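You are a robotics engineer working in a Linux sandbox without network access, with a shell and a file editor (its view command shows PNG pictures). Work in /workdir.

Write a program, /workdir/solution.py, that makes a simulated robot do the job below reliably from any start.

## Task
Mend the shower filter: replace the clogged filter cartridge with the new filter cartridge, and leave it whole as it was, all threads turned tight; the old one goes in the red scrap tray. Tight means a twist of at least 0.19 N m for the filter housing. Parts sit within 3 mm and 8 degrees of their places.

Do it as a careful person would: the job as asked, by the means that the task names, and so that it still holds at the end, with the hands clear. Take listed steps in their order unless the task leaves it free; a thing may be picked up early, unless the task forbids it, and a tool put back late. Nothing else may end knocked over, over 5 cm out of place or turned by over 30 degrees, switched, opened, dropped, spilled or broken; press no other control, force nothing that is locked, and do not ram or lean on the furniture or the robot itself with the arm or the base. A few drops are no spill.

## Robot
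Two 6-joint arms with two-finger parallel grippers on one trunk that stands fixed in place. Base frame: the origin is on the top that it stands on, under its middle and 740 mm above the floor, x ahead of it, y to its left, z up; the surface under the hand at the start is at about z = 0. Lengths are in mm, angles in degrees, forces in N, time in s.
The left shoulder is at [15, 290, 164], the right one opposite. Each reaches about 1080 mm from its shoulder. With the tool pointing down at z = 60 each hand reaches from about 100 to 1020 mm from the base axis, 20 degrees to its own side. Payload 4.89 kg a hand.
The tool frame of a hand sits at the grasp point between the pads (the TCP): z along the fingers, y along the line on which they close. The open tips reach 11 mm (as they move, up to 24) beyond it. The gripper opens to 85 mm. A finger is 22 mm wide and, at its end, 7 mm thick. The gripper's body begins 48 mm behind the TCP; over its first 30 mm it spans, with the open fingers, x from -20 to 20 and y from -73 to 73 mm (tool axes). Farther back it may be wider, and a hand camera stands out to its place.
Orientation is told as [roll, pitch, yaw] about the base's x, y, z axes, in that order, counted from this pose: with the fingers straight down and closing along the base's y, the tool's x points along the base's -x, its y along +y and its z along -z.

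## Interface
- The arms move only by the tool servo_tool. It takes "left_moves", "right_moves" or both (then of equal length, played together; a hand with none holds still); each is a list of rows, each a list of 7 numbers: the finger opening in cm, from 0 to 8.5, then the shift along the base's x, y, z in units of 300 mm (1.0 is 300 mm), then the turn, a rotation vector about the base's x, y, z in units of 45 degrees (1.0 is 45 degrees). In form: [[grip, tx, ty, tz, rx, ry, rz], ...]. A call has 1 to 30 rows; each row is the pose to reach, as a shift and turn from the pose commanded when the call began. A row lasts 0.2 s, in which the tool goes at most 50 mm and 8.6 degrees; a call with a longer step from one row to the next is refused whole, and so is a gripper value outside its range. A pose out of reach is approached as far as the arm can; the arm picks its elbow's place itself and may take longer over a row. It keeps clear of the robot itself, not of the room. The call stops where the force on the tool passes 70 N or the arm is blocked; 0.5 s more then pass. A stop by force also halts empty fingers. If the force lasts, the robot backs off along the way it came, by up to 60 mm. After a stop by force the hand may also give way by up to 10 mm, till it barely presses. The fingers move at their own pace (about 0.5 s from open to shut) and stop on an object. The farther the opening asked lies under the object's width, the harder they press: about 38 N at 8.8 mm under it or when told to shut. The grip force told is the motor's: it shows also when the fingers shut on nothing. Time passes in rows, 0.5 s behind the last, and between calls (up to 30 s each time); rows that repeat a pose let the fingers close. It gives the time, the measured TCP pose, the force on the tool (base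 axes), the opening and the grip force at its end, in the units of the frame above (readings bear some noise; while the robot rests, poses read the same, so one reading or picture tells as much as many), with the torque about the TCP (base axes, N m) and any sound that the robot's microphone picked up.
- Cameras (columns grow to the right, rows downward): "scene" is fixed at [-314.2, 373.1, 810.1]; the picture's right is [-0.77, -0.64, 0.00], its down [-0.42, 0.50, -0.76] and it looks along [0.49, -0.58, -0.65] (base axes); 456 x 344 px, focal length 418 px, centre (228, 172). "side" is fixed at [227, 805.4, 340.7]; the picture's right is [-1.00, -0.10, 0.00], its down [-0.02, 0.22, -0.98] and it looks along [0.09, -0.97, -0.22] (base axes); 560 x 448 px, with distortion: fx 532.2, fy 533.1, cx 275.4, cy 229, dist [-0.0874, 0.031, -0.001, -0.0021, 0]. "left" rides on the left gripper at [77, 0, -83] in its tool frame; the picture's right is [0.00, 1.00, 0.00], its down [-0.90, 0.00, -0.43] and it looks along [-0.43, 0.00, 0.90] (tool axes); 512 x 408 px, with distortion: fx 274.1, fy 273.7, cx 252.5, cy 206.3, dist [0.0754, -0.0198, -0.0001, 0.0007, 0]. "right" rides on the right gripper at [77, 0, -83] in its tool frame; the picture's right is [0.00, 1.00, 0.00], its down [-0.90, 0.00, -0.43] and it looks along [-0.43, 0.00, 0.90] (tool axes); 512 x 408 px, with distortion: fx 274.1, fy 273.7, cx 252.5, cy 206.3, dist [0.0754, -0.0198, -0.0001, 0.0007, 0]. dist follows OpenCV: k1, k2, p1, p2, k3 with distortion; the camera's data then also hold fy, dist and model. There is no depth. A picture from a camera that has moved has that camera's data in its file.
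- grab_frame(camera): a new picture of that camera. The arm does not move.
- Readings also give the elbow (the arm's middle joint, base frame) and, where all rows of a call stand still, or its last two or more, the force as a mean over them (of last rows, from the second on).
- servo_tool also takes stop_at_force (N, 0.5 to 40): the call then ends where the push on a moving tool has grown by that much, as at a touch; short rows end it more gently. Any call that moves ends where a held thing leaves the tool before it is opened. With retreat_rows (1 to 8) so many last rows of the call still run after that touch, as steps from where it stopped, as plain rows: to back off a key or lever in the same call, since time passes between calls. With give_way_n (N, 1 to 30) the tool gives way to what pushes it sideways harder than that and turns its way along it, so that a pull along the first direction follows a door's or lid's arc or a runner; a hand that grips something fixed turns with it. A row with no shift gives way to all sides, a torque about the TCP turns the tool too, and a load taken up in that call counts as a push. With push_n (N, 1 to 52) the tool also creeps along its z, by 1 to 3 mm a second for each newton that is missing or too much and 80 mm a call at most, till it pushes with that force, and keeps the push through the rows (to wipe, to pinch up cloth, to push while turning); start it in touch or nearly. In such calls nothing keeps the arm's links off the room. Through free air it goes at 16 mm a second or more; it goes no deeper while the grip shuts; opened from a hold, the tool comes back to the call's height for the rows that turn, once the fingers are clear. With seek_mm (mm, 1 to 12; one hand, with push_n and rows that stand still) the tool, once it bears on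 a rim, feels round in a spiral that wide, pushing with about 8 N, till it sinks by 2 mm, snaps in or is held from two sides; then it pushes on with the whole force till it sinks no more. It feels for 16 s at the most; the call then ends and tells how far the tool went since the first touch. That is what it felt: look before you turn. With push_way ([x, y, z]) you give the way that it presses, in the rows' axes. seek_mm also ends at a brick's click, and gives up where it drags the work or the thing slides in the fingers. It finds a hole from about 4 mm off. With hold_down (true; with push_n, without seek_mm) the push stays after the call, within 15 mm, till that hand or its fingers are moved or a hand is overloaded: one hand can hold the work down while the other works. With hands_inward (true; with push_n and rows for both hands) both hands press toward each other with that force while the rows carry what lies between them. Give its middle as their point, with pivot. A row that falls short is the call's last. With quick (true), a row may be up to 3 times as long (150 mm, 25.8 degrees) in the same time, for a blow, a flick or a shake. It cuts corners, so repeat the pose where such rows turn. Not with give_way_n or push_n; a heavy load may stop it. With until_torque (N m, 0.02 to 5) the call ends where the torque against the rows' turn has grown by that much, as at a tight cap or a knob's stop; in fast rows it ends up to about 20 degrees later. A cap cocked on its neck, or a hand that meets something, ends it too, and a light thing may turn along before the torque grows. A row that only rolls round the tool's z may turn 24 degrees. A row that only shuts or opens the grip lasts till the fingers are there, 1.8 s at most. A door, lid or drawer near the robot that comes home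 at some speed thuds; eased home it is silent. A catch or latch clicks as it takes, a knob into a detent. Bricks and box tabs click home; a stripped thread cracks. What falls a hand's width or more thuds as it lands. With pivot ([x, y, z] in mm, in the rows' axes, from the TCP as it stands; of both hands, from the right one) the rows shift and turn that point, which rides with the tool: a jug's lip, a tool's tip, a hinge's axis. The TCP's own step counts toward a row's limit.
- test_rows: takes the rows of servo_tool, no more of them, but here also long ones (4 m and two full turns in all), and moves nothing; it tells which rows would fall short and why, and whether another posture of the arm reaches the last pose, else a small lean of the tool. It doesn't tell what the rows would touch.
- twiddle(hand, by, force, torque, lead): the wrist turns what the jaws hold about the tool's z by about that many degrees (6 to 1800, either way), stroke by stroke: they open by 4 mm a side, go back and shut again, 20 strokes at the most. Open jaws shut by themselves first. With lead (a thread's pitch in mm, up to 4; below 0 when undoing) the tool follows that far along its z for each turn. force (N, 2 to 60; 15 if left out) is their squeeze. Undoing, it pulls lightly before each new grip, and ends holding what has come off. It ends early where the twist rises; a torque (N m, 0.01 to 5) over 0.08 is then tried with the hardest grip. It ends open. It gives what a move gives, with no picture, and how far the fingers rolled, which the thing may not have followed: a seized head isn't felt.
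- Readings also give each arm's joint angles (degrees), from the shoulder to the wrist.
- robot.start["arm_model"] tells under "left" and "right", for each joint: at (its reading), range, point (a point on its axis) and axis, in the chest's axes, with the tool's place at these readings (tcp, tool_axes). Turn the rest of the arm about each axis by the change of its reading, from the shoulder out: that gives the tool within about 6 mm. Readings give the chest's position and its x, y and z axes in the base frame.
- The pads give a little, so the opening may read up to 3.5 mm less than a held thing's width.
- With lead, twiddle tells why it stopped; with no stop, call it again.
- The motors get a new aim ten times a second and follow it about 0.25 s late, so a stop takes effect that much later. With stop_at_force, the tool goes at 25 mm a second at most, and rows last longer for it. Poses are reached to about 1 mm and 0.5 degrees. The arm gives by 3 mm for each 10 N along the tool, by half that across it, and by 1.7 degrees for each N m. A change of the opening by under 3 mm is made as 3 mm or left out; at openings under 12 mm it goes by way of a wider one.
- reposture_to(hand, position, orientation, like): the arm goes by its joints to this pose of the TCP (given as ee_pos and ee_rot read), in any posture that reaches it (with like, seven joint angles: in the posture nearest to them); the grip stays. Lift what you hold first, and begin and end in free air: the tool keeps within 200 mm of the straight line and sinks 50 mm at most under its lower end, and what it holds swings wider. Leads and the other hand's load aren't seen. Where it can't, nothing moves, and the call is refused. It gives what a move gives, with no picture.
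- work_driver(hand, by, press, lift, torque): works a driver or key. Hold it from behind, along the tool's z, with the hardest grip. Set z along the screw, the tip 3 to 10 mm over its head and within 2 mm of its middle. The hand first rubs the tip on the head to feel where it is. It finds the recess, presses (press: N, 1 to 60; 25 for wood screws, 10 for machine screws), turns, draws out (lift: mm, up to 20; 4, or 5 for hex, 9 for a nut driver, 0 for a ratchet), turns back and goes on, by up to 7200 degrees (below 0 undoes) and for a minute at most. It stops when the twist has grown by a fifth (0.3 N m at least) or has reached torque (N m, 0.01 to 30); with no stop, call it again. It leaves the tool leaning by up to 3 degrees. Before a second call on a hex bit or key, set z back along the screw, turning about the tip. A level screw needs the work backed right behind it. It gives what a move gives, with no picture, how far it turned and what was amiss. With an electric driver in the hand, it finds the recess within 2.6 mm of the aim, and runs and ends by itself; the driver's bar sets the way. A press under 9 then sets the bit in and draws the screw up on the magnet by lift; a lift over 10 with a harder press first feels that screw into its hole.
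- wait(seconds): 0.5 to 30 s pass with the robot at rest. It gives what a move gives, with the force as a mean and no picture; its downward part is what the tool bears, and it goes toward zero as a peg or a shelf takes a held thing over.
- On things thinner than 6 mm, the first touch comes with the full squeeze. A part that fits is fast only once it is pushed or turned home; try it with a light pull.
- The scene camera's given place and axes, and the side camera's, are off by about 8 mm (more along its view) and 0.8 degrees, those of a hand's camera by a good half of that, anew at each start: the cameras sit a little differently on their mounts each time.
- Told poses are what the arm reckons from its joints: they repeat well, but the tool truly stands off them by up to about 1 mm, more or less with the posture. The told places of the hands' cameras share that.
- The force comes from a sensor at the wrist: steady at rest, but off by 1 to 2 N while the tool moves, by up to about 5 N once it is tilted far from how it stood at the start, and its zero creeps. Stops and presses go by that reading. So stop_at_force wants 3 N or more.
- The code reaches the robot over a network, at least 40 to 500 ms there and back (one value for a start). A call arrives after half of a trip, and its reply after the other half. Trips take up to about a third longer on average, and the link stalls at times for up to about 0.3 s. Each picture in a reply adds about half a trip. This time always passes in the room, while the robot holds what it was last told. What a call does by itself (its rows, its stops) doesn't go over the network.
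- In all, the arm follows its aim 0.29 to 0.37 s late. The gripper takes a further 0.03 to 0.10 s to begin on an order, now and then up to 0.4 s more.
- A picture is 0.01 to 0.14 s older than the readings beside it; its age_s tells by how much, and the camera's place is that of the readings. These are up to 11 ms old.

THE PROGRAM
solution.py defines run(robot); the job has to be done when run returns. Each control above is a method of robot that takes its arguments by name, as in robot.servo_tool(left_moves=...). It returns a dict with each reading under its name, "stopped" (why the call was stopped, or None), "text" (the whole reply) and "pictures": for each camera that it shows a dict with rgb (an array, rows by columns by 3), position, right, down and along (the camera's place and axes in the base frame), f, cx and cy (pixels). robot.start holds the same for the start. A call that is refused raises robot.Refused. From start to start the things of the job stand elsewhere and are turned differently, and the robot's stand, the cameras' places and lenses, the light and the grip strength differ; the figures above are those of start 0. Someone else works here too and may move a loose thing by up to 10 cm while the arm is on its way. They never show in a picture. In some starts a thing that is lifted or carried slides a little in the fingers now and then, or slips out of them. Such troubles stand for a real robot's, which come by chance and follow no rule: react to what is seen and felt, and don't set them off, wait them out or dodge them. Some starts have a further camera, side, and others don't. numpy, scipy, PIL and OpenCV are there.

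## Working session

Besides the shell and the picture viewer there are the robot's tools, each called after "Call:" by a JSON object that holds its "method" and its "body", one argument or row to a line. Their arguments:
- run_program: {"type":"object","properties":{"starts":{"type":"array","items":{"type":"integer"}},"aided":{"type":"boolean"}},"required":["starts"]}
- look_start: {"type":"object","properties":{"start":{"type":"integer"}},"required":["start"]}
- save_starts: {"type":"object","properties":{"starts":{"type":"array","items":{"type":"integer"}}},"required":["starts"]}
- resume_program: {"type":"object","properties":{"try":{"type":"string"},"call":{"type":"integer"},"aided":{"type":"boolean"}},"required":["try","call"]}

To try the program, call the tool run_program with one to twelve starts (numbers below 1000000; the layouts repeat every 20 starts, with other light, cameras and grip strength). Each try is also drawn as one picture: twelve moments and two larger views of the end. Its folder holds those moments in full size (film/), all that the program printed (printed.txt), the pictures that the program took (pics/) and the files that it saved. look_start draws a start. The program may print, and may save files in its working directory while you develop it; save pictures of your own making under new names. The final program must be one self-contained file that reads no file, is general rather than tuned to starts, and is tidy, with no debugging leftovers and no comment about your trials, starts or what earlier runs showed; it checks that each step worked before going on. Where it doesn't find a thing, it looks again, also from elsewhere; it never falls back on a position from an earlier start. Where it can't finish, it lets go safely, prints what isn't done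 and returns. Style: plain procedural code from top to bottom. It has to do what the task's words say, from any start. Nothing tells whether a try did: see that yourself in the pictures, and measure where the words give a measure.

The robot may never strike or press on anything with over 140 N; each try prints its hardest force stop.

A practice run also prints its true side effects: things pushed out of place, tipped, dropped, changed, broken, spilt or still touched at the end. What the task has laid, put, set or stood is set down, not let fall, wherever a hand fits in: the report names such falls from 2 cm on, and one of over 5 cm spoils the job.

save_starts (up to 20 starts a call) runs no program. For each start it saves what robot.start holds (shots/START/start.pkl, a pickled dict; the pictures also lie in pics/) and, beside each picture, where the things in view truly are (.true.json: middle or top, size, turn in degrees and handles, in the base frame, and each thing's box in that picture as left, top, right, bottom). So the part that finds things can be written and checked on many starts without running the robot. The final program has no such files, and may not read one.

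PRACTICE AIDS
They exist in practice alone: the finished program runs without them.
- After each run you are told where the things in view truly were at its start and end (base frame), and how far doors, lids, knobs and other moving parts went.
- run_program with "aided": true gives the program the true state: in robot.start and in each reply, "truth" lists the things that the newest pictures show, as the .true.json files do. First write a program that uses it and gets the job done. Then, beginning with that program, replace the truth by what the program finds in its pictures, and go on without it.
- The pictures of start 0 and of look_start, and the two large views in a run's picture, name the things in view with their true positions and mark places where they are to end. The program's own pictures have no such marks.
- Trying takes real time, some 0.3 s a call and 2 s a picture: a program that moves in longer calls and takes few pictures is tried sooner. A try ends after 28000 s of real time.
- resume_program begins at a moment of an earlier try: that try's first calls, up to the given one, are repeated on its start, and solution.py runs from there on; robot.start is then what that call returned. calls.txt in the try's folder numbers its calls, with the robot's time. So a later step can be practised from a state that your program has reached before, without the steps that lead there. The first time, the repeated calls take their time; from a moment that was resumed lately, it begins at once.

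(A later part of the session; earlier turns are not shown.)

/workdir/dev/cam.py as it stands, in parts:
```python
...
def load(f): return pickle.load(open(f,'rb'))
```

Call:
{"method": "run_program", "body": {
  "starts": [7,8,10,11,12,13,14,15,16,17,18,19],
  "aided": true
}}

```text
start 7: the program ran to its end; ended at 254 s after 151 calls; force stops 0; side effects: none; picture: runs/011_start7/film.png
truly, at the start (base frame, mm): new filter cartridge middle [179.0, -185.0, 40.0], turned 2.0 degrees; strainer cap middle [255.0, 20.0, 128.0], turned -90.0 degrees; filter housing middle [255.0, 20.0, 110.0], turned -90.0 degrees; clogged filter cartridge middle [255.0, 20.0, 90.0], turned -90.0 degrees; scrap top [118.0, 149.0, 4.0], turned -103.0 degrees; leaflet middle [441.0, 147.0, 133.0], turned -83.0 degrees
truly, at the end (base frame, mm): new filter cartridge middle [255.0, 20.0, 90.0], turned 2.0 degrees; strainer cap middle [255.0, 20.0, 128.0], turned -112.0 degrees; filter housing middle [255.0, 20.0, 110.0], turned 50.0 degrees; clogged filter cartridge middle [117.0, 149.0, 44.0], turned -83.0 degrees; scrap top [118.0, 149.0, 4.0], turned -103.0 degrees; leaflet middle [441.0, 147.0, 133.0], turned -83.0 degrees; red scrap tray middle [118.0, 149.0, 15.0], turned -103.0 degrees

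start 8: the program ran to its end; ended at 267 s after 151 calls; force stops 0; side effects: none; picture: runs/011_start8/film.png
truly, at the start (base frame, mm): new filter cartridge middle [216.0, -157.0, 40.0], turned -105.0 degrees; strainer cap middle [355.0, -30.0, 128.0], turned -90.0 degrees; filter housing middle [355.0, -30.0, 110.0], turned -90.0 degrees; clogged filter cartridge middle [355.0, -30.0, 90.0], turned -90.0 degrees; scrap top [347.0, 231.0, 4.0], turned -102.0 degrees; leaflet middle [663.0, 77.0, 133.0], turned -91.0 degrees; red scrap tray middle [347.0, 231.0, 15.0], turned -102.0 degrees
truly, at the end (base frame, mm): new filter cartridge middle [354.0, -30.0, 90.0], turned -91.0 degrees; strainer cap middle [354.0, -30.0, 128.0], turned -105.0 degrees; filter housing middle [355.0, -30.0, 110.0], turned 35.0 degrees; clogged filter cartridge middle [348.0, 232.0, 44.0], turned -87.0 degrees; scrap top [347.0, 231.0, 4.0], turned -102.0 degrees; red scrap tray middle [347.0, 231.0, 15.0], turned -102.0 degrees; leaflet middle [663.0, 77.0, 133.0], turned -91.0 degrees

start 10: the program ran to its end; ended at 280 s after 161 calls; force stops 0; side effects: none; picture: runs/011_start10/film.png
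truly, at the start (base frame, mm): new filter cartridge middle [325.0, -220.0, 40.0], turned 136.0 degrees; strainer cap middle [255.0, -130.0, 128.0], turned -90.0 degrees; filter housing middle [255.0, -130.0, 110.0], turned -90.0 degrees; clogged filter cartridge middle [255.0, -130.0, 90.0], turned -90.0 degrees; scrap top [182.0, 87.0, 4.0], turned -83.0 degrees; leaflet middle [510.0, -124.0, 133.0], turned -94.0 degrees; red scrap tray middle [182.0, 87.0, 15.0], turned -83.0 degrees
truly, at the end (base frame, mm): new filter cartridge middle [254.0, -130.0, 90.0], turned 136.0 degrees; strainer cap middle [255.0, -130.0, 128.0], turned -82.0 degrees; filter housing middle [255.0, -130.0, 110.0], turned 73.0 degrees; clogged filter cartridge middle [182.0, 87.0, 44.0], turned -92.0 degrees; scrap top [182.0, 87.0, 4.0], turned -83.0 degrees; leaflet middle [510.0, -124.0, 133.0], turned -94.0 degrees; red scrap tray middle [182.0, 87.0, 15.0], turned -83.0 degrees

start 11: the program ran to its end; ended at 286 s after 151 calls; force stops 0; side effects: none; picture: runs/011_start11/film.png
truly, at the start (base frame, mm): new filter cartridge middle [361.0, -240.0, 40.0], turned 120.0 degrees; strainer cap middle [355.0, -80.0, 128.0], turned -90.0 degrees; filter housing middle [355.0, -80.0, 110.0], turned -90.0 degrees; clogged filter cartridge middle [355.0, -80.0, 90.0], turned -90.0 degrees; scrap top [263.0, 190.0, 4.0], turned -75.0 degrees; leaflet middle [603.0, -47.0, 133.0], turned -78.0 degrees; red scrap tray middle [263.0, 190.0, 15.0], turned -75.0 degrees
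truly, at the end (base frame, mm): new filter cartridge middle [355.0, -80.0, 90.0], turned 121.0 degrees; strainer cap middle [355.0, -80.0, 128.0], turned -61.0 degrees; filter housing middle [355.0, -80.0, 110.0], turned 33.0 degrees; clogged filter cartridge middle [263.0, 191.0, 44.0], turned -91.0 degrees; scrap top [263.0, 190.0, 4.0], turned -75.0 degrees; leaflet middle [603.0, -47.0, 133.0], turned -78.0 degrees; red scrap tray middle [263.0, 190.0, 15.0], turned -75.0 degrees

start 12: the program ran to its end; ended at 288 s after 150 calls; force stops 0; side effects: none; picture: runs/011_start12/film.png
truly, at the start (base frame, mm): new filter cartridge middle [338.0, -191.0, 40.0], turned -46.0 degrees; strainer cap middle [255.0, -80.0, 128.0], turned -90.0 degrees; filter housing middle [255.0, -80.0, 110.0], turned -90.0 degrees; clogged filter cartridge middle [255.0, -80.0, 90.0], turned -90.0 degrees; scrap top [339.0, 195.0, 4.0], turned -57.0 degrees; leaflet middle [532.0, -188.0, 133.0], turned -94.0 degrees; red scrap tray middle [339.0, 195.0, 15.0], turned -57.0 degrees
truly, at the end (base frame, mm): new filter cartridge middle [256.0, -80.0, 90.0], turned -46.0 degrees; strainer cap middle [256.0, -79.0, 128.0], turned -87.0 degrees; filter housing middle [255.0, -80.0, 110.0], turned 48.0 degrees; clogged filter cartridge middle [339.0, 194.0, 44.0], turned -92.0 degrees; scrap top [339.0, 195.0, 4.0], turned -57.0 degrees; leaflet middle [532.0, -188.0, 133.0], turned -94.0 degrees; red scrap tray middle [339.0, 195.0, 15.0], turned -57.0 degrees

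start 13: the program ran to its end; ended at 263 s after 149 calls; force stops 0; side effects: none; picture: runs/011_start13/film.png
truly, at the start (base frame, mm): new filter cartridge middle [348.0, -161.0, 40.0], turned -180.0 degrees; strainer cap middle [205.0, -30.0, 128.0], turned -90.0 degrees; filter housing middle [205.0, -30.0, 110.0], turned -90.0 degrees; clogged filter cartridge middle [205.0, -30.0, 90.0], turned -90.0 degrees; scrap top [299.0, 189.0, 4.0], turned -77.0 degrees; leaflet middle [509.0, -65.0, 133.0], turned -85.0 degrees; red scrap tray middle [299.0, 189.0, 15.0], turned -77.0 degrees
truly, at the end (base frame, mm): new filter cartridge middle [205.0, -30.0, 90.0], turned -180.0 degrees; strainer cap middle [205.0, -30.0, 128.0], turned -83.0 degrees; filter housing middle [205.0, -30.0, 110.0], turned 48.0 degrees; clogged filter cartridge middle [299.0, 189.0, 44.0], turned -84.0 degrees; scrap top [299.0, 189.0, 4.0], turned -77.0 degrees; leaflet middle [509.0, -65.0, 133.0], turned -85.0 degrees; red scrap tray middle [299.0, 189.0, 15.0], turned -77.0 degrees

start 14: the program ran to its end; ended at 297 s after 159 calls; force stops 0; side effects: none; picture: runs/011_start14/film.png
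truly, at the start (base frame, mm): new filter cartridge middle [147.0, -218.0, 40.0], turned -174.0 degrees; strainer cap middle [255.0, -130.0, 128.0], turned -90.0 degrees; filter housing middle [255.0, -130.0, 110.0], turned -90.0 degrees; clogged filter cartridge middle [255.0, -130.0, 90.0], turned -90.0 degrees; scrap top [144.0, 9.0, 4.0], turned -95.0 degrees; leaflet middle [467.0, -114.0, 133.0], turned -78.0 degrees; red scrap tray middle [144.0, 9.0, 15.0], turned -95.0 degrees
truly, at the end (base frame, mm): new filter cartridge middle [255.0, -129.0, 90.0], turned -176.0 degrees; strainer cap middle [255.0, -130.0, 128.0], turned -79.0 degrees; filter housing middle [255.0, -130.0, 110.0], turned 20.0 degrees; clogged filter cartridge middle [144.0, 9.0, 44.0], turned -93.0 degrees; scrap top [144.0, 9.0, 4.0], turned -95.0 degrees; leaflet middle [467.0, -114.0, 133.0], turned -78.0 degrees; red scrap tray middle [144.0, 9.0, 15.0], turned -95.0 degrees

start 15: the program crashed; ended at 144 s after 92 calls; force stops 0; side effects: none; picture: runs/011_start15/film.png
truly, at the start (base frame, mm): new filter cartridge middle [180.0, -207.0, 40.0], turned -86.0 degrees; strainer cap middle [305.0, -30.0, 128.0], turned -90.0 degrees; filter housing middle [305.0, -30.0, 110.0], turned -90.0 degrees; clogged filter cartridge middle [305.0, -30.0, 90.0], turned -90.0 degrees; scrap top [245.0, 203.0, 4.0], turned -124.0 degrees; leaflet middle [537.0, -127.0, 133.0], turned -110.0 degrees
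truly, at the end (base frame, mm): new filter cartridge middle [186.0, -268.0, 21.0], turned -174.0 degrees; strainer cap middle [400.0, 125.0, 6.0], turned -85.0 degrees; filter housing middle [160.0, -40.0, 48.0], turned 54.0 degrees; clogged filter cartridge middle [245.0, 203.0, 44.0], turned -84.0 degrees; scrap top [245.0, 203.0, 4.0], turned -124.0 degrees; leaflet middle [537.0, -127.0, 133.0], turned -110.0 degrees
Traceback (most recent call last):
  File "solution.py", line 196, in run
    if not pick(robot,h,n):
           ~~~~^^^^^^^^^^^
  File "solution.py", line 131, in pick
    if S['T'][n]['tilt']>20: raise RuntimeError('tipped '+tr(n))
                             ^^^^^^^^^^^^^^^^^^^^^^^^^^^^^^^^^^^
RuntimeError: tipped N[186.0, -268.0, 21.0]y-174.0t90

start 16: the program ran to its end; ended at 266 s after 162 calls; force stops 0; side effects: none; picture: runs/011_start16/film.png
truly, at the start (base frame, mm): new filter cartridge middle [217.0, -175.0, 40.0], turned 130.0 degrees; strainer cap middle [305.0, -80.0, 128.0], turned -90.0 degrees; filter housing middle [305.0, -80.0, 110.0], turned -90.0 degrees; clogged filter cartridge middle [305.0, -80.0, 90.0], turned -90.0 degrees; scrap top [224.0, 102.0, 4.0], turned -48.0 degrees; leaflet middle [475.0, -103.0, 133.0], turned -85.0 degrees
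truly, at the end (base frame, mm): new filter cartridge middle [305.0, -80.0, 90.0], turned 130.0 degrees; strainer cap middle [305.0, -80.0, 128.0], turned -85.0 degrees; filter housing middle [305.0, -80.0, 110.0], turned 112.0 degrees; clogged filter cartridge middle [224.0, 102.0, 44.0], turned -97.0 degrees; scrap top [224.0, 102.0, 4.0], turned -48.0 degrees; leaflet middle [475.0, -103.0, 133.0], turned -85.0 degrees; red scrap tray middle [224.0, 102.0, 15.0], turned -48.0 degrees

start 17: the program ran to its end; ended at 298 s after 150 calls; force stops 0; side effects: none; picture: runs/011_start17/film.png
truly, at the start (base frame, mm): new filter cartridge middle [366.0, -94.0, 40.0], turned -111.0 degrees; strainer cap middle [355.0, 20.0, 128.0], turned -90.0 degrees; filter housing middle [355.0, 20.0, 110.0], turned -90.0 degrees; clogged filter cartridge middle [355.0, 20.0, 90.0], turned -90.0 degrees; scrap top [226.0, 148.0, 4.0], turned -111.0 degrees; leaflet middle [594.0, 132.0, 133.0], turned -95.0 degrees
truly, at the end (base frame, mm): new filter cartridge middle [355.0, 20.0, 90.0], turned -111.0 degrees; strainer cap middle [355.0, 20.0, 128.0], turned -97.0 degrees; filter housing middle [355.0, 20.0, 110.0], turned 78.0 degrees; clogged filter cartridge middle [226.0, 148.0, 44.0], turned -86.0 degrees; scrap top [226.0, 148.0, 4.0], turned -111.0 degrees; red scrap tray middle [226.0, 148.0, 15.0], turned -111.0 degrees; leaflet middle [594.0, 132.0, 133.0], turned -95.0 degrees

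start 18: the program ran to its end; ended at 239 s after 148 calls; force stops 0; side effects: none; picture: runs/011_start18/film.png
truly, at the start (base frame, mm): new filter cartridge middle [450.0, 16.0, 40.0], turned -56.0 degrees; strainer cap middle [355.0, 70.0, 128.0], turned -90.0 degrees; filter housing middle [355.0, 70.0, 110.0], turned -90.0 degrees; clogged filter cartridge middle [355.0, 70.0, 90.0], turned -90.0 degrees; scrap top [189.0, 197.0, 4.0], turned -76.0 degrees; leaflet middle [639.0, 167.0, 133.0], turned -102.0 degrees
truly, at the end (base frame, mm): new filter cartridge middle [355.0, 70.0, 90.0], turned -56.0 degrees; strainer cap middle [355.0, 70.0, 128.0], turned -91.0 degrees; filter housing middle [355.0, 70.0, 110.0], turned 35.0 degrees; clogged filter cartridge middle [189.0, 197.0, 44.0], turned -84.0 degrees; scrap top [189.0, 197.0, 4.0], turned -76.0 degrees; red scrap tray middle [189.0, 197.0, 15.0], turned -76.0 degrees; leaflet middle [639.0, 167.0, 133.0], turned -102.0 degrees

start 19: the program ran to its end; ended at 237 s after 148 calls; force stops 0; side effects: none; picture: runs/011_start19/film.png
truly, at the start (base frame, mm): new filter cartridge middle [186.0, -142.0, 40.0], turned 87.0 degrees; strainer cap middle [305.0, -80.0, 128.0], turned -90.0 degrees; filter housing middle [305.0, -80.0, 110.0], turned -90.0 degrees; clogged filter cartridge middle [305.0, -80.0, 90.0], turned -90.0 degrees; scrap top [284.0, 118.0, 4.0], turned -66.0 degrees; leaflet middle [537.0, 40.0, 133.0], turned -102.0 degrees; red scrap tray middle [284.0, 118.0, 15.0], turned -66.0 degrees
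truly, at the end (base frame, mm): new filter cartridge middle [305.0, -80.0, 90.0], turned 87.0 degrees; strainer cap middle [305.0, -80.0, 128.0], turned -39.0 degrees; filter housing middle [305.0, -80.0, 110.0], turned 35.0 degrees; clogged filter cartridge middle [283.0, 118.0, 44.0], turned -87.0 degrees; scrap top [284.0, 118.0, 4.0], turned -66.0 degrees; leaflet middle [537.0, 40.0, 133.0], turned -102.0 degrees; red scrap tray middle [284.0, 118.0, 15.0], turned -66.0 degrees
```

```bash
cd /workdir; for d in $(ls -d runs/* | tail -12); do echo == $d; grep -E "MOVED|LOST|SLID|STOP|EXTRA|seek|push|Error|other hand" $d/log.txt | sed 's/\.0,/,/g; s/, /,/g' | cut -c1-200 | head -12; done
```

```text
== runs/011_start10
   MOVED at grasp [325. 154.   0.] C[275,221,6.0]y-82.0t0
== runs/011_start11
  push t=159.2 p=[355.5,-80,130.8] r=[0,0.1,173.4] F=[0.6,2.2,5.8] Mz=0.01 op=41.0 gf=38.9 N[355,-80,90.0]y118.0t0
   EXTRA ['the right tool went since the first touch: [3.3,0.7,0.4]']
  seek t=176.2 p=[358.8,-79.5,131.4] r=[1,-0.7,176.6] F=[-8.7,-4.2,8.5] Mz=-0.12 op=41.0 gf=39.2 N[357,-80,91.0]y121.0t2
== runs/011_start12
== runs/011_start13
== runs/011_start14
   MOVED at grasp [ 147. -218.    0.] N[97,-231,40.0]y-176.0t0
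  push t=206.1 p=[255.4,-129.5,146.2] r=[0.1,-0.1,-166.1] F=[0.3,0.8,5.8] Mz=0.01 op=42.0 gf=16.9 C[255,-130,128.0]y-79.0t0
== runs/011_start15
   EXTRA ['heard: thud']
   STOP stopped in row 4 (right hand): the held thing left the tool; the commanded pose is now the measured one
   LOST N[186,-268,21.0]y-174.0t90
== runs/011_start16
   STOP stopped in row 5 (right hand): the held thing left the tool; the commanded pose is now the measured one
   LOST H[155,-77,48.0]y64.0t0
== runs/011_start17
  push t=203.0 p=[355.8,19.5,145.5] r=[-0.2,0,139.5] F=[-1,1,8.4] Mz=0.02 op=42.0 gf=24.2 C[356,20,128.0]y-97.0t0
== runs/011_start18
== runs/011_start19
== runs/011_start7
   EXTRA ['head pan,tilt: [0.2,69.4]']
   EXTRA ['head pan,tilt: [0.2,69.4]']
   EXTRA ['head pan,tilt: [0.2,69.4]']
   EXTRA ['head pan,tilt: [0.2,69.4]']
   EXTRA ['head pan,tilt: [0.2,69.4]']
   EXTRA ['head pan,tilt: [0.2,69.4]']
   EXTRA ['head pan,tilt: [0.2,69.4]']
   EXTRA ['head pan,tilt: [0.2,69.4]']
   EXTRA ['head pan,tilt: [0.2,69.4]']
   EXTRA ['head pan,tilt: [0.2,69.4]']
   EXTRA ['head pan,tilt: [0.2,69.4]']
   EXTRA ['head pan,tilt: [0.2,69.4]']
== runs/011_start8
   SLID [-1.8 -0.4] O[346,231,59.0]y-87.0t0
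   SLID [-0.3  0.1] C[355,-30,145.0]y-105.0t3
  push t=168.7 p=[355.6,-30.3,150.0] r=[0.4,-0.1,179.7] F=[-0.7,-0.6,0.3] Mz=0.02 op=39.3 gf=10.4 C[355,-30,131.0]y-105.0t3
   EXTRA ['the right tool went since the first touch: [-2.1,-0.9,-0.9]']
  seek t=186.1 p=[354,-31.2,147.6] r=[-0.3,0.7,179.7] F=[1.8,0.9,8.0] Mz=0.03 op=40.4 gf=21.2 C[354,-31,128.0]y-105.0t0
```

```bash
cd /workdir; f() { sed 's/\.0,/,/g; s/, /,/g' | cut -c1-170; }; tail -8 runs/011_start15/log.txt | f; echo; grep -B4 -A4 LOST runs/011_start16/log.txt | f; echo; sed -n '/^strainer/,/^filter/p' runs/011_start8/log.txt | head -40| f;  echo; grep -A9 "^new filter" runs/011_start11/log.txt | f; echo; tail -12 runs/011_start12/log.txt | f
```

```text
  grip t=137.7 p=[180.8,-206.6,76.4] r=[0.2,0.1,-167.3] F=[-0.3,0,1.5] Mz=0.01 op=41.2 gf=25.4 N[179,-207,40.0]y-86.0t0
  lift t=139.2 p=[180,-207,105.9] r=[0.2,0.1,-167.3] F=[-0.3,0.2,-1.4] Mz=-0.01 op=41.2 gf=25.7 N[179,-207,70.0]y-86.0t0
   EXTRA ['heard: thud']
   STOP stopped in row 4 (right hand): the held thing left the tool; the commanded pose is now the measured one
  up   t=140.9 p=[180.8,-206.4,199.6] r=[-0.2,0,-167.3] F=[-0.5,0.2,-0.4] Mz=-0.03 op=32.5 gf=0.2 N[186,-268,21.0]y-174.0t90
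   LOST N[186,-268,21.0]y-174.0t90
N[186,-268,21.0]y-174.0t90
new filter cartridge

  grip t=182.3 p=[160.9,-70.3,75.7] r=[-0.1,0.1,142.3] F=[0,-0.1,0.2] Mz=0.01 op=54.7 gf=36.2 H[161,-70,48.0]y62.0t0
  lift t=183.9 p=[160.8,-70.4,105.9] r=[0,0.1,142.3] F=[-0.3,0.1,-1.2] Mz=0.0 op=54.7 gf=35.8 H[161,-70,78.0]y62.0t0
   STOP stopped in row 5 (right hand): the held thing left the tool; the commanded pose is now the measured one
  up   t=185.3 p=[161,-70.5,203.1] r=[0,-0.5,142.3] F=[-0.1,0.2,-0.1] Mz=0.0 op=44.4 gf=0.1 H[155,-77,48.0]y64.0t0
   LOST H[155,-77,48.0]y64.0t0
H[155,-77,48.0]y64.0t0
filter housing
  grip t=196.7 p=[154.5,-76.8,76.3] r=[0.3,-0.1,142.8] F=[-0.6,-0.3,1.9] Mz=0.0 op=54.5 gf=36.2 H[155,-77,48.0]y64.0t0
  lift t=198.3 p=[154.2,-77.2,105.9] r=[-0.1,0,142.8] F=[-0.4,0,-1.2] Mz=0.0 op=54.5 gf=36.0 H[154,-78,78.0]y64.0t0

strainer cap
  grip t=94.0 p=[354.7,-29.6,145.9] r=[0,0.2,-157.7] F=[0.1,-0.2,0.5] Mz=-0.01 op=41.6 gf=23.3 C[355,-29,129.0]y-90.0t0
  lift t=95.6 p=[354.8,-29.6,176.1] r=[0,0.2,-157.7] F=[0.2,0.1,-0.3] Mz=0.0 op=41.6 gf=22.5 C[355,-29,159.0]y-90.0t0
  up   t=96.6 p=[354.7,-29.8,175.3] r=[0,0.2,-157.7] F=[-0.2,0.2,-0.3] Mz=0.0 op=41.6 gf=22.8 C[355,-29,158.0]y-90.0t0
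  over t=99.7 p=[355.2,-205.1,38.2] r=[-0.1,-0.4,179.9] F=[0,-0.3,0.4] Mz=0.02 op=40.8 gf=20.2 C[355,-205,21.0]y-104.0t1
  down t=102.8 p=[355.3,-205.1,23.9] r=[0.2,0,179.9] F=[-0.2,-0.6,0.8] Mz=0.02 op=40.8 gf=20.0 C[355,-205,7.0]y-104.0t1
  left C[355,-205,6.0]y-104.0t0
clogged filter cartridge
  grip t=114.0 p=[355.8,-29,126.2] r=[0,0.2,-172.8] F=[0.2,-0.8,1.7] Mz=0.01 op=41.6 gf=33.0 O[355,-29,90.0]y-90.0t1
 tray yaw 190.4349362739975
  lift t=115.6 p=[355.2,-29.3,155.3] r=[0.2,-0.5,-172.8] F=[-0.1,-0.2,-0.8] Mz=-0.01 op=41.6 gf=33.2 O[354,-29,119.0]y-90.0t1
  up   t=116.7 p=[355.4,-28.8,200.9] r=[0,0.2,-172.8] F=[0,0.2,-0.8] Mz=0.0 op=41.6 gf=33.7 O[355,-29,165.0]y-90.0t1
  over t=120.3 p=[347.8,231.4,94.7] r=[-0.1,0.3,-169.9] F=[-0.4,-0.2,-0.6] Mz=0.02 op=41.6 gf=33.1 O[346,231,59.0]y-87.0t0
   SLID [-1.8 -0.4] O[346,231,59.0]y-87.0t0
  down t=123.4 p=[349,232.3,80.3] r=[-0.4,-0.1,-169.9] F=[0.2,0.2,0.8] Mz=0.03 op=41.6 gf=33.5 O[348,232,44.0]y-87.0t1
  left O[348,232,44.0]y-87.0t0
new filter cartridge
  grip t=135.3 p=[215.8,-156.8,75.9] r=[-0.1,0.2,-176.2] F=[-0.3,-0.3,1.7] Mz=0.02 op=41.6 gf=32.8 N[216,-157,40.0]y-105.0t0
  lift t=136.8 p=[215.6,-157.3,105.9] r=[0.1,-0.4,-176.2] F=[0.7,-0.2,-0.9] Mz=-0.01 op=41.6 gf=32.8 N[215,-157,70.0]y-105.0t1
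  up   t=138.5 p=[215.6,-156.6,200.3] r=[0,0.1,-176.2] F=[0.4,-0.4,-0.6] Mz=0.0 op=41.6 gf=33.1 N[215,-156,165.0]y-105.0t0
  over t=141.2 p=[355.9,-29.7,159.8] r=[0.1,0.4,-176.2] F=[-0.1,-0.2,-0.6] Mz=0.03 op=41.6 gf=32.6 N[356,-29,124.0]y-105.0t0
  down t=145.6 p=[354.8,-30.9,126.0] r=[-0.2,0,-176.2] F=[0.8,0.3,0.7] Mz=0.02 op=41.6 gf=32.7 N[354,-31,90.0]y-105.0t0
  left N[354,-31,90.0]y-105.0t0
strainer cap
  grip t=158.0 p=[355.3,-204.7,24.1] r=[-0.3,0.3,179.7] F=[0.3,0.2,0.6] Mz=0.02 op=39.3 gf=9.8 C[355,-204,6.0]y-104.0t0
  lift t=159.5 p=[355.1,-204.8,54.5] r=[0.2,0.2,179.7] F=[-0.4,-0.5,-0.3] Mz=-0.01 op=39.3 gf=10.0 C[355,-205,37.0]y-104.0t1
  up   t=161.2 p=[354.9,-204.7,174.4] r=[0,-0.4,179.7] F=[0.3,-0.3,-0.6] Mz=0.0 op=39.3 gf=9.6 C[355,-204,157.0]y-104.0t1
  over t=163.5 p=[355.3,-30.1,164.3] r=[-0.1,0.1,179.7] F=[0,-0.6,-0.1] Mz=0.01 op=39.3 gf=9.5 C[355,-30,145.0]y-105.0t3
   SLID [-0.3  0.1] C[355,-30,145.0]y-105.0t3
  down t=166.4 p=[355.6,-30.2,153.6] r=[0,0.1,179.7] F=[-0.2,-0.5,0.8] Mz=0.02 op=39.3 gf=9.3 C[355,-30,134.0]y-105.0t3
  push t=168.7 p=[355.6,-30.3,150.0] r=[0.4,-0.1,179.7] F=[-0.7,-0.6,0.3] Mz=0.02 op=39.3 gf=10.4 C[355,-30,131.0]y-105.0t3
   EXTRA ['the right tool went since the first touch: [-2.1,-0.9,-0.9]']
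  seek t=186.1 p=[354,-31.2,147.6] r=[-0.3,0.7,179.7] F=[1.8,0.9,8.0] Mz=0.03 op=40.4 gf=21.2 C[354,-31,128.0]y-105.0t0
  left C[354,-31,128.0]y-105.0t0
filter housing

new filter cartridge
  grip t=146.4 p=[361,-239.5,77.0] r=[-0.1,0,173.4] F=[-0.5,0.6,4.1] Mz=-0.01 op=41.0 gf=39.5 N[361,-239,40.0]y120.0t0
  lift t=148.0 p=[360.6,-239.4,106.2] r=[0.4,-0.1,173.4] F=[-0.2,1,-1.7] Mz=-0.02 op=41.0 gf=39.3 N[360,-239,69.0]y120.0t0
  up   t=149.7 p=[361.1,-239.9,199.8] r=[-0.4,-0.1,173.4] F=[0.1,0.3,-0.8] Mz=-0.01 op=41.0 gf=39.3 N[361,-239,163.0]y120.0t1
  over t=152.3 p=[355.7,-80.4,160.2] r=[0,0,173.4] F=[0.9,0,-0.4] Mz=-0.01 op=41.0 gf=39.5 N[355,-80,123.0]y120.0t0
  down t=156.8 p=[355.5,-79.8,130.9] r=[0,0.1,173.4] F=[0.8,0.6,1.5] Mz=0.0 op=41.0 gf=39.6 N[355,-79,90.0]y118.0t0
  push t=159.2 p=[355.5,-80,130.8] r=[0,0.1,173.4] F=[0.6,2.2,5.8] Mz=0.01 op=41.0 gf=38.9 N[355,-80,90.0]y118.0t0
   EXTRA ['the right tool went since the first touch: [3.3,0.7,0.4]']
  seek t=176.2 p=[358.8,-79.5,131.4] r=[1,-0.7,176.6] F=[-8.7,-4.2,8.5] Mz=-0.12 op=41.0 gf=39.2 N[357,-80,91.0]y121.0t2
  left N[355,-80,90.0]y121.0t0

 screw t=241.5 p=[254.9,-79.6,142.6] r=[-0.1,0.3,-109.7] F=[1.4,3.1,2.6] Mz=0.05 op=55.7 gf=41.8 H[255,-80,114.0]y165.0t0
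 screw t=254.2 p=[254.6,-80.2,140.4] r=[-0.1,0.3,-109.7] F=[0.8,-0.7,2.9] Mz=0.05 op=55.7 gf=42.3 H[255,-80,112.0]y-135.0t0
 slow t=269.0 p=[254.6,-80.8,138.8] r=[-0.1,0.4,90.3] F=[-2,-3.3,3.5] Mz=0.04 op=54.8 gf=40.2 H[255,-80,111.0]y125.0t0
 slow t=274.2 p=[254,-80.2,138.4] r=[-0.2,0.5,25.6] F=[0.1,0,0.4] Mz=-0.2 op=54.8 gf=40.1 H[255,-80,110.0]y60.0t0
 tight t=275.6 p=[254,-80.1,138.4] r=[-0.2,0.5,24.6] F=[0.5,-0.4,0.3] Mz=0.22 op=54.8 gf=40.6 H[255,-80,110.0]y59.0t0
 tight t=276.9 p=[254,-80.1,138.4] r=[-0.2,0.5,22.7] F=[0.6,0.4,0.5] Mz=0.23 op=54.8 gf=40.9 H[255,-80,110.0]y57.0t0
 tight t=278.3 p=[254,-80.1,138.4] r=[-0.1,0.5,20.6] F=[0.5,0,0.3] Mz=0.27 op=54.8 gf=40.1 H[255,-80,110.0]y55.0t0
 tight t=279.8 p=[254,-80.1,138.4] r=[-0.1,0.5,18.7] F=[0.4,-0.3,-0.1] Mz=0.3 op=54.8 gf=40.2 H[255,-80,110.0]y53.0t0
 tight t=281.2 p=[254,-80.1,138.4] r=[-0.1,0.5,16.7] F=[0.4,0,-0.2] Mz=0.32 op=54.8 gf=40.4 H[255,-80,110.0]y51.0t0
 tight t=282.6 p=[254,-80,138.4] r=[-0.1,0.5,14.8] F=[0.6,-0.3,0.9] Mz=0.32 op=54.8 gf=40.1 H[255,-80,110.0]y49.0t0
 tight t=284.0 p=[254,-80,138.4] r=[-0.1,0.5,12.9] F=[0.1,-0.1,0.8] Mz=0.36 op=54.8 gf=40.9 H[255,-80,110.0]y48.0t0
END ['H[255,-80,110.0]y48.0t0','C[256,-79,128.0]y-87.0t0','O[339,194,44.0]y-92.0t0','N[256,-80,90.0]y-46.0t0']
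```

```bash
cd /workdir; cat > dev/pm.py <<'EOF'
import sys, cv2, numpy as np, pickle
def montage(ims,cols,sc,out,names=None):
    ims=[cv2.resize(i,None,fx=sc,fy=sc,interpolation=cv2.INTER_CUBIC if sc>1 else cv2.INTER_AREA) for i in ims]
    h=max(i.shape[0] for i in ims); w=max(i.shape[1] for i in ims)
    rows=(len(ims)+cols-1)//cols
    W=np.zeros((rows*h,cols*w,3),np.uint8)
    for k,i in enumerate(ims):
        i=np.ascontiguousarray(i if i.ndim==3 else cv2.cvtColor(i,cv2.COLOR_GRAY2BGR))
        if names: cv2.putText(i,names[k][-34:],(4,12),0,0.4,(0,255,255),1)
        W[(k//cols)*h:(k//cols)*h+i.shape[0],(k%cols)*w:(k%cols)*w+i.shape[1]]=i
    cv2.imwrite(out,W)
if __name__=='__main__':
    fs=sys.argv[3:]
    montage([pickle.load(open(f,'rb'))['rgb'][:,:,::-1] for f in fs],int(sys.argv[1]),float(sys.argv[2]),'pics/m.png',[f[5:-4] for f in fs])
EOF
python3 dev/pm.py 5 0.75 runs/009*/p01_survey.pkl runs/01[01]*/p01_survey.pkl; ls runs/011_start12/*.pkl | xargs -n1 basename | tr '\n' ' '
```

```text
p01_survey.pkl p02_cal.pkl p03_cal.pkl p04_cal.pkl p05_cal.pkl p06_atH0.pkl p07_heldH.pkl p08_leftH.pkl p09_hoverC.pkl p10_atC.pkl p11_heldC.pkl p12_leftC.pkl p13_hoverO.pkl p14_atO.pkl p15_heldO.pkl p16_leftO.pkl p17_hoverN.pkl p18_atN.pkl p19_heldN.pkl p20_leftN.pkl p21_hoverC.pkl p22_atC.pkl p23_heldC.pkl p24_leftC.pkl p25_hoverH.pkl p26_atH.pkl p27_heldH.pkl p28_end.pkl 
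```

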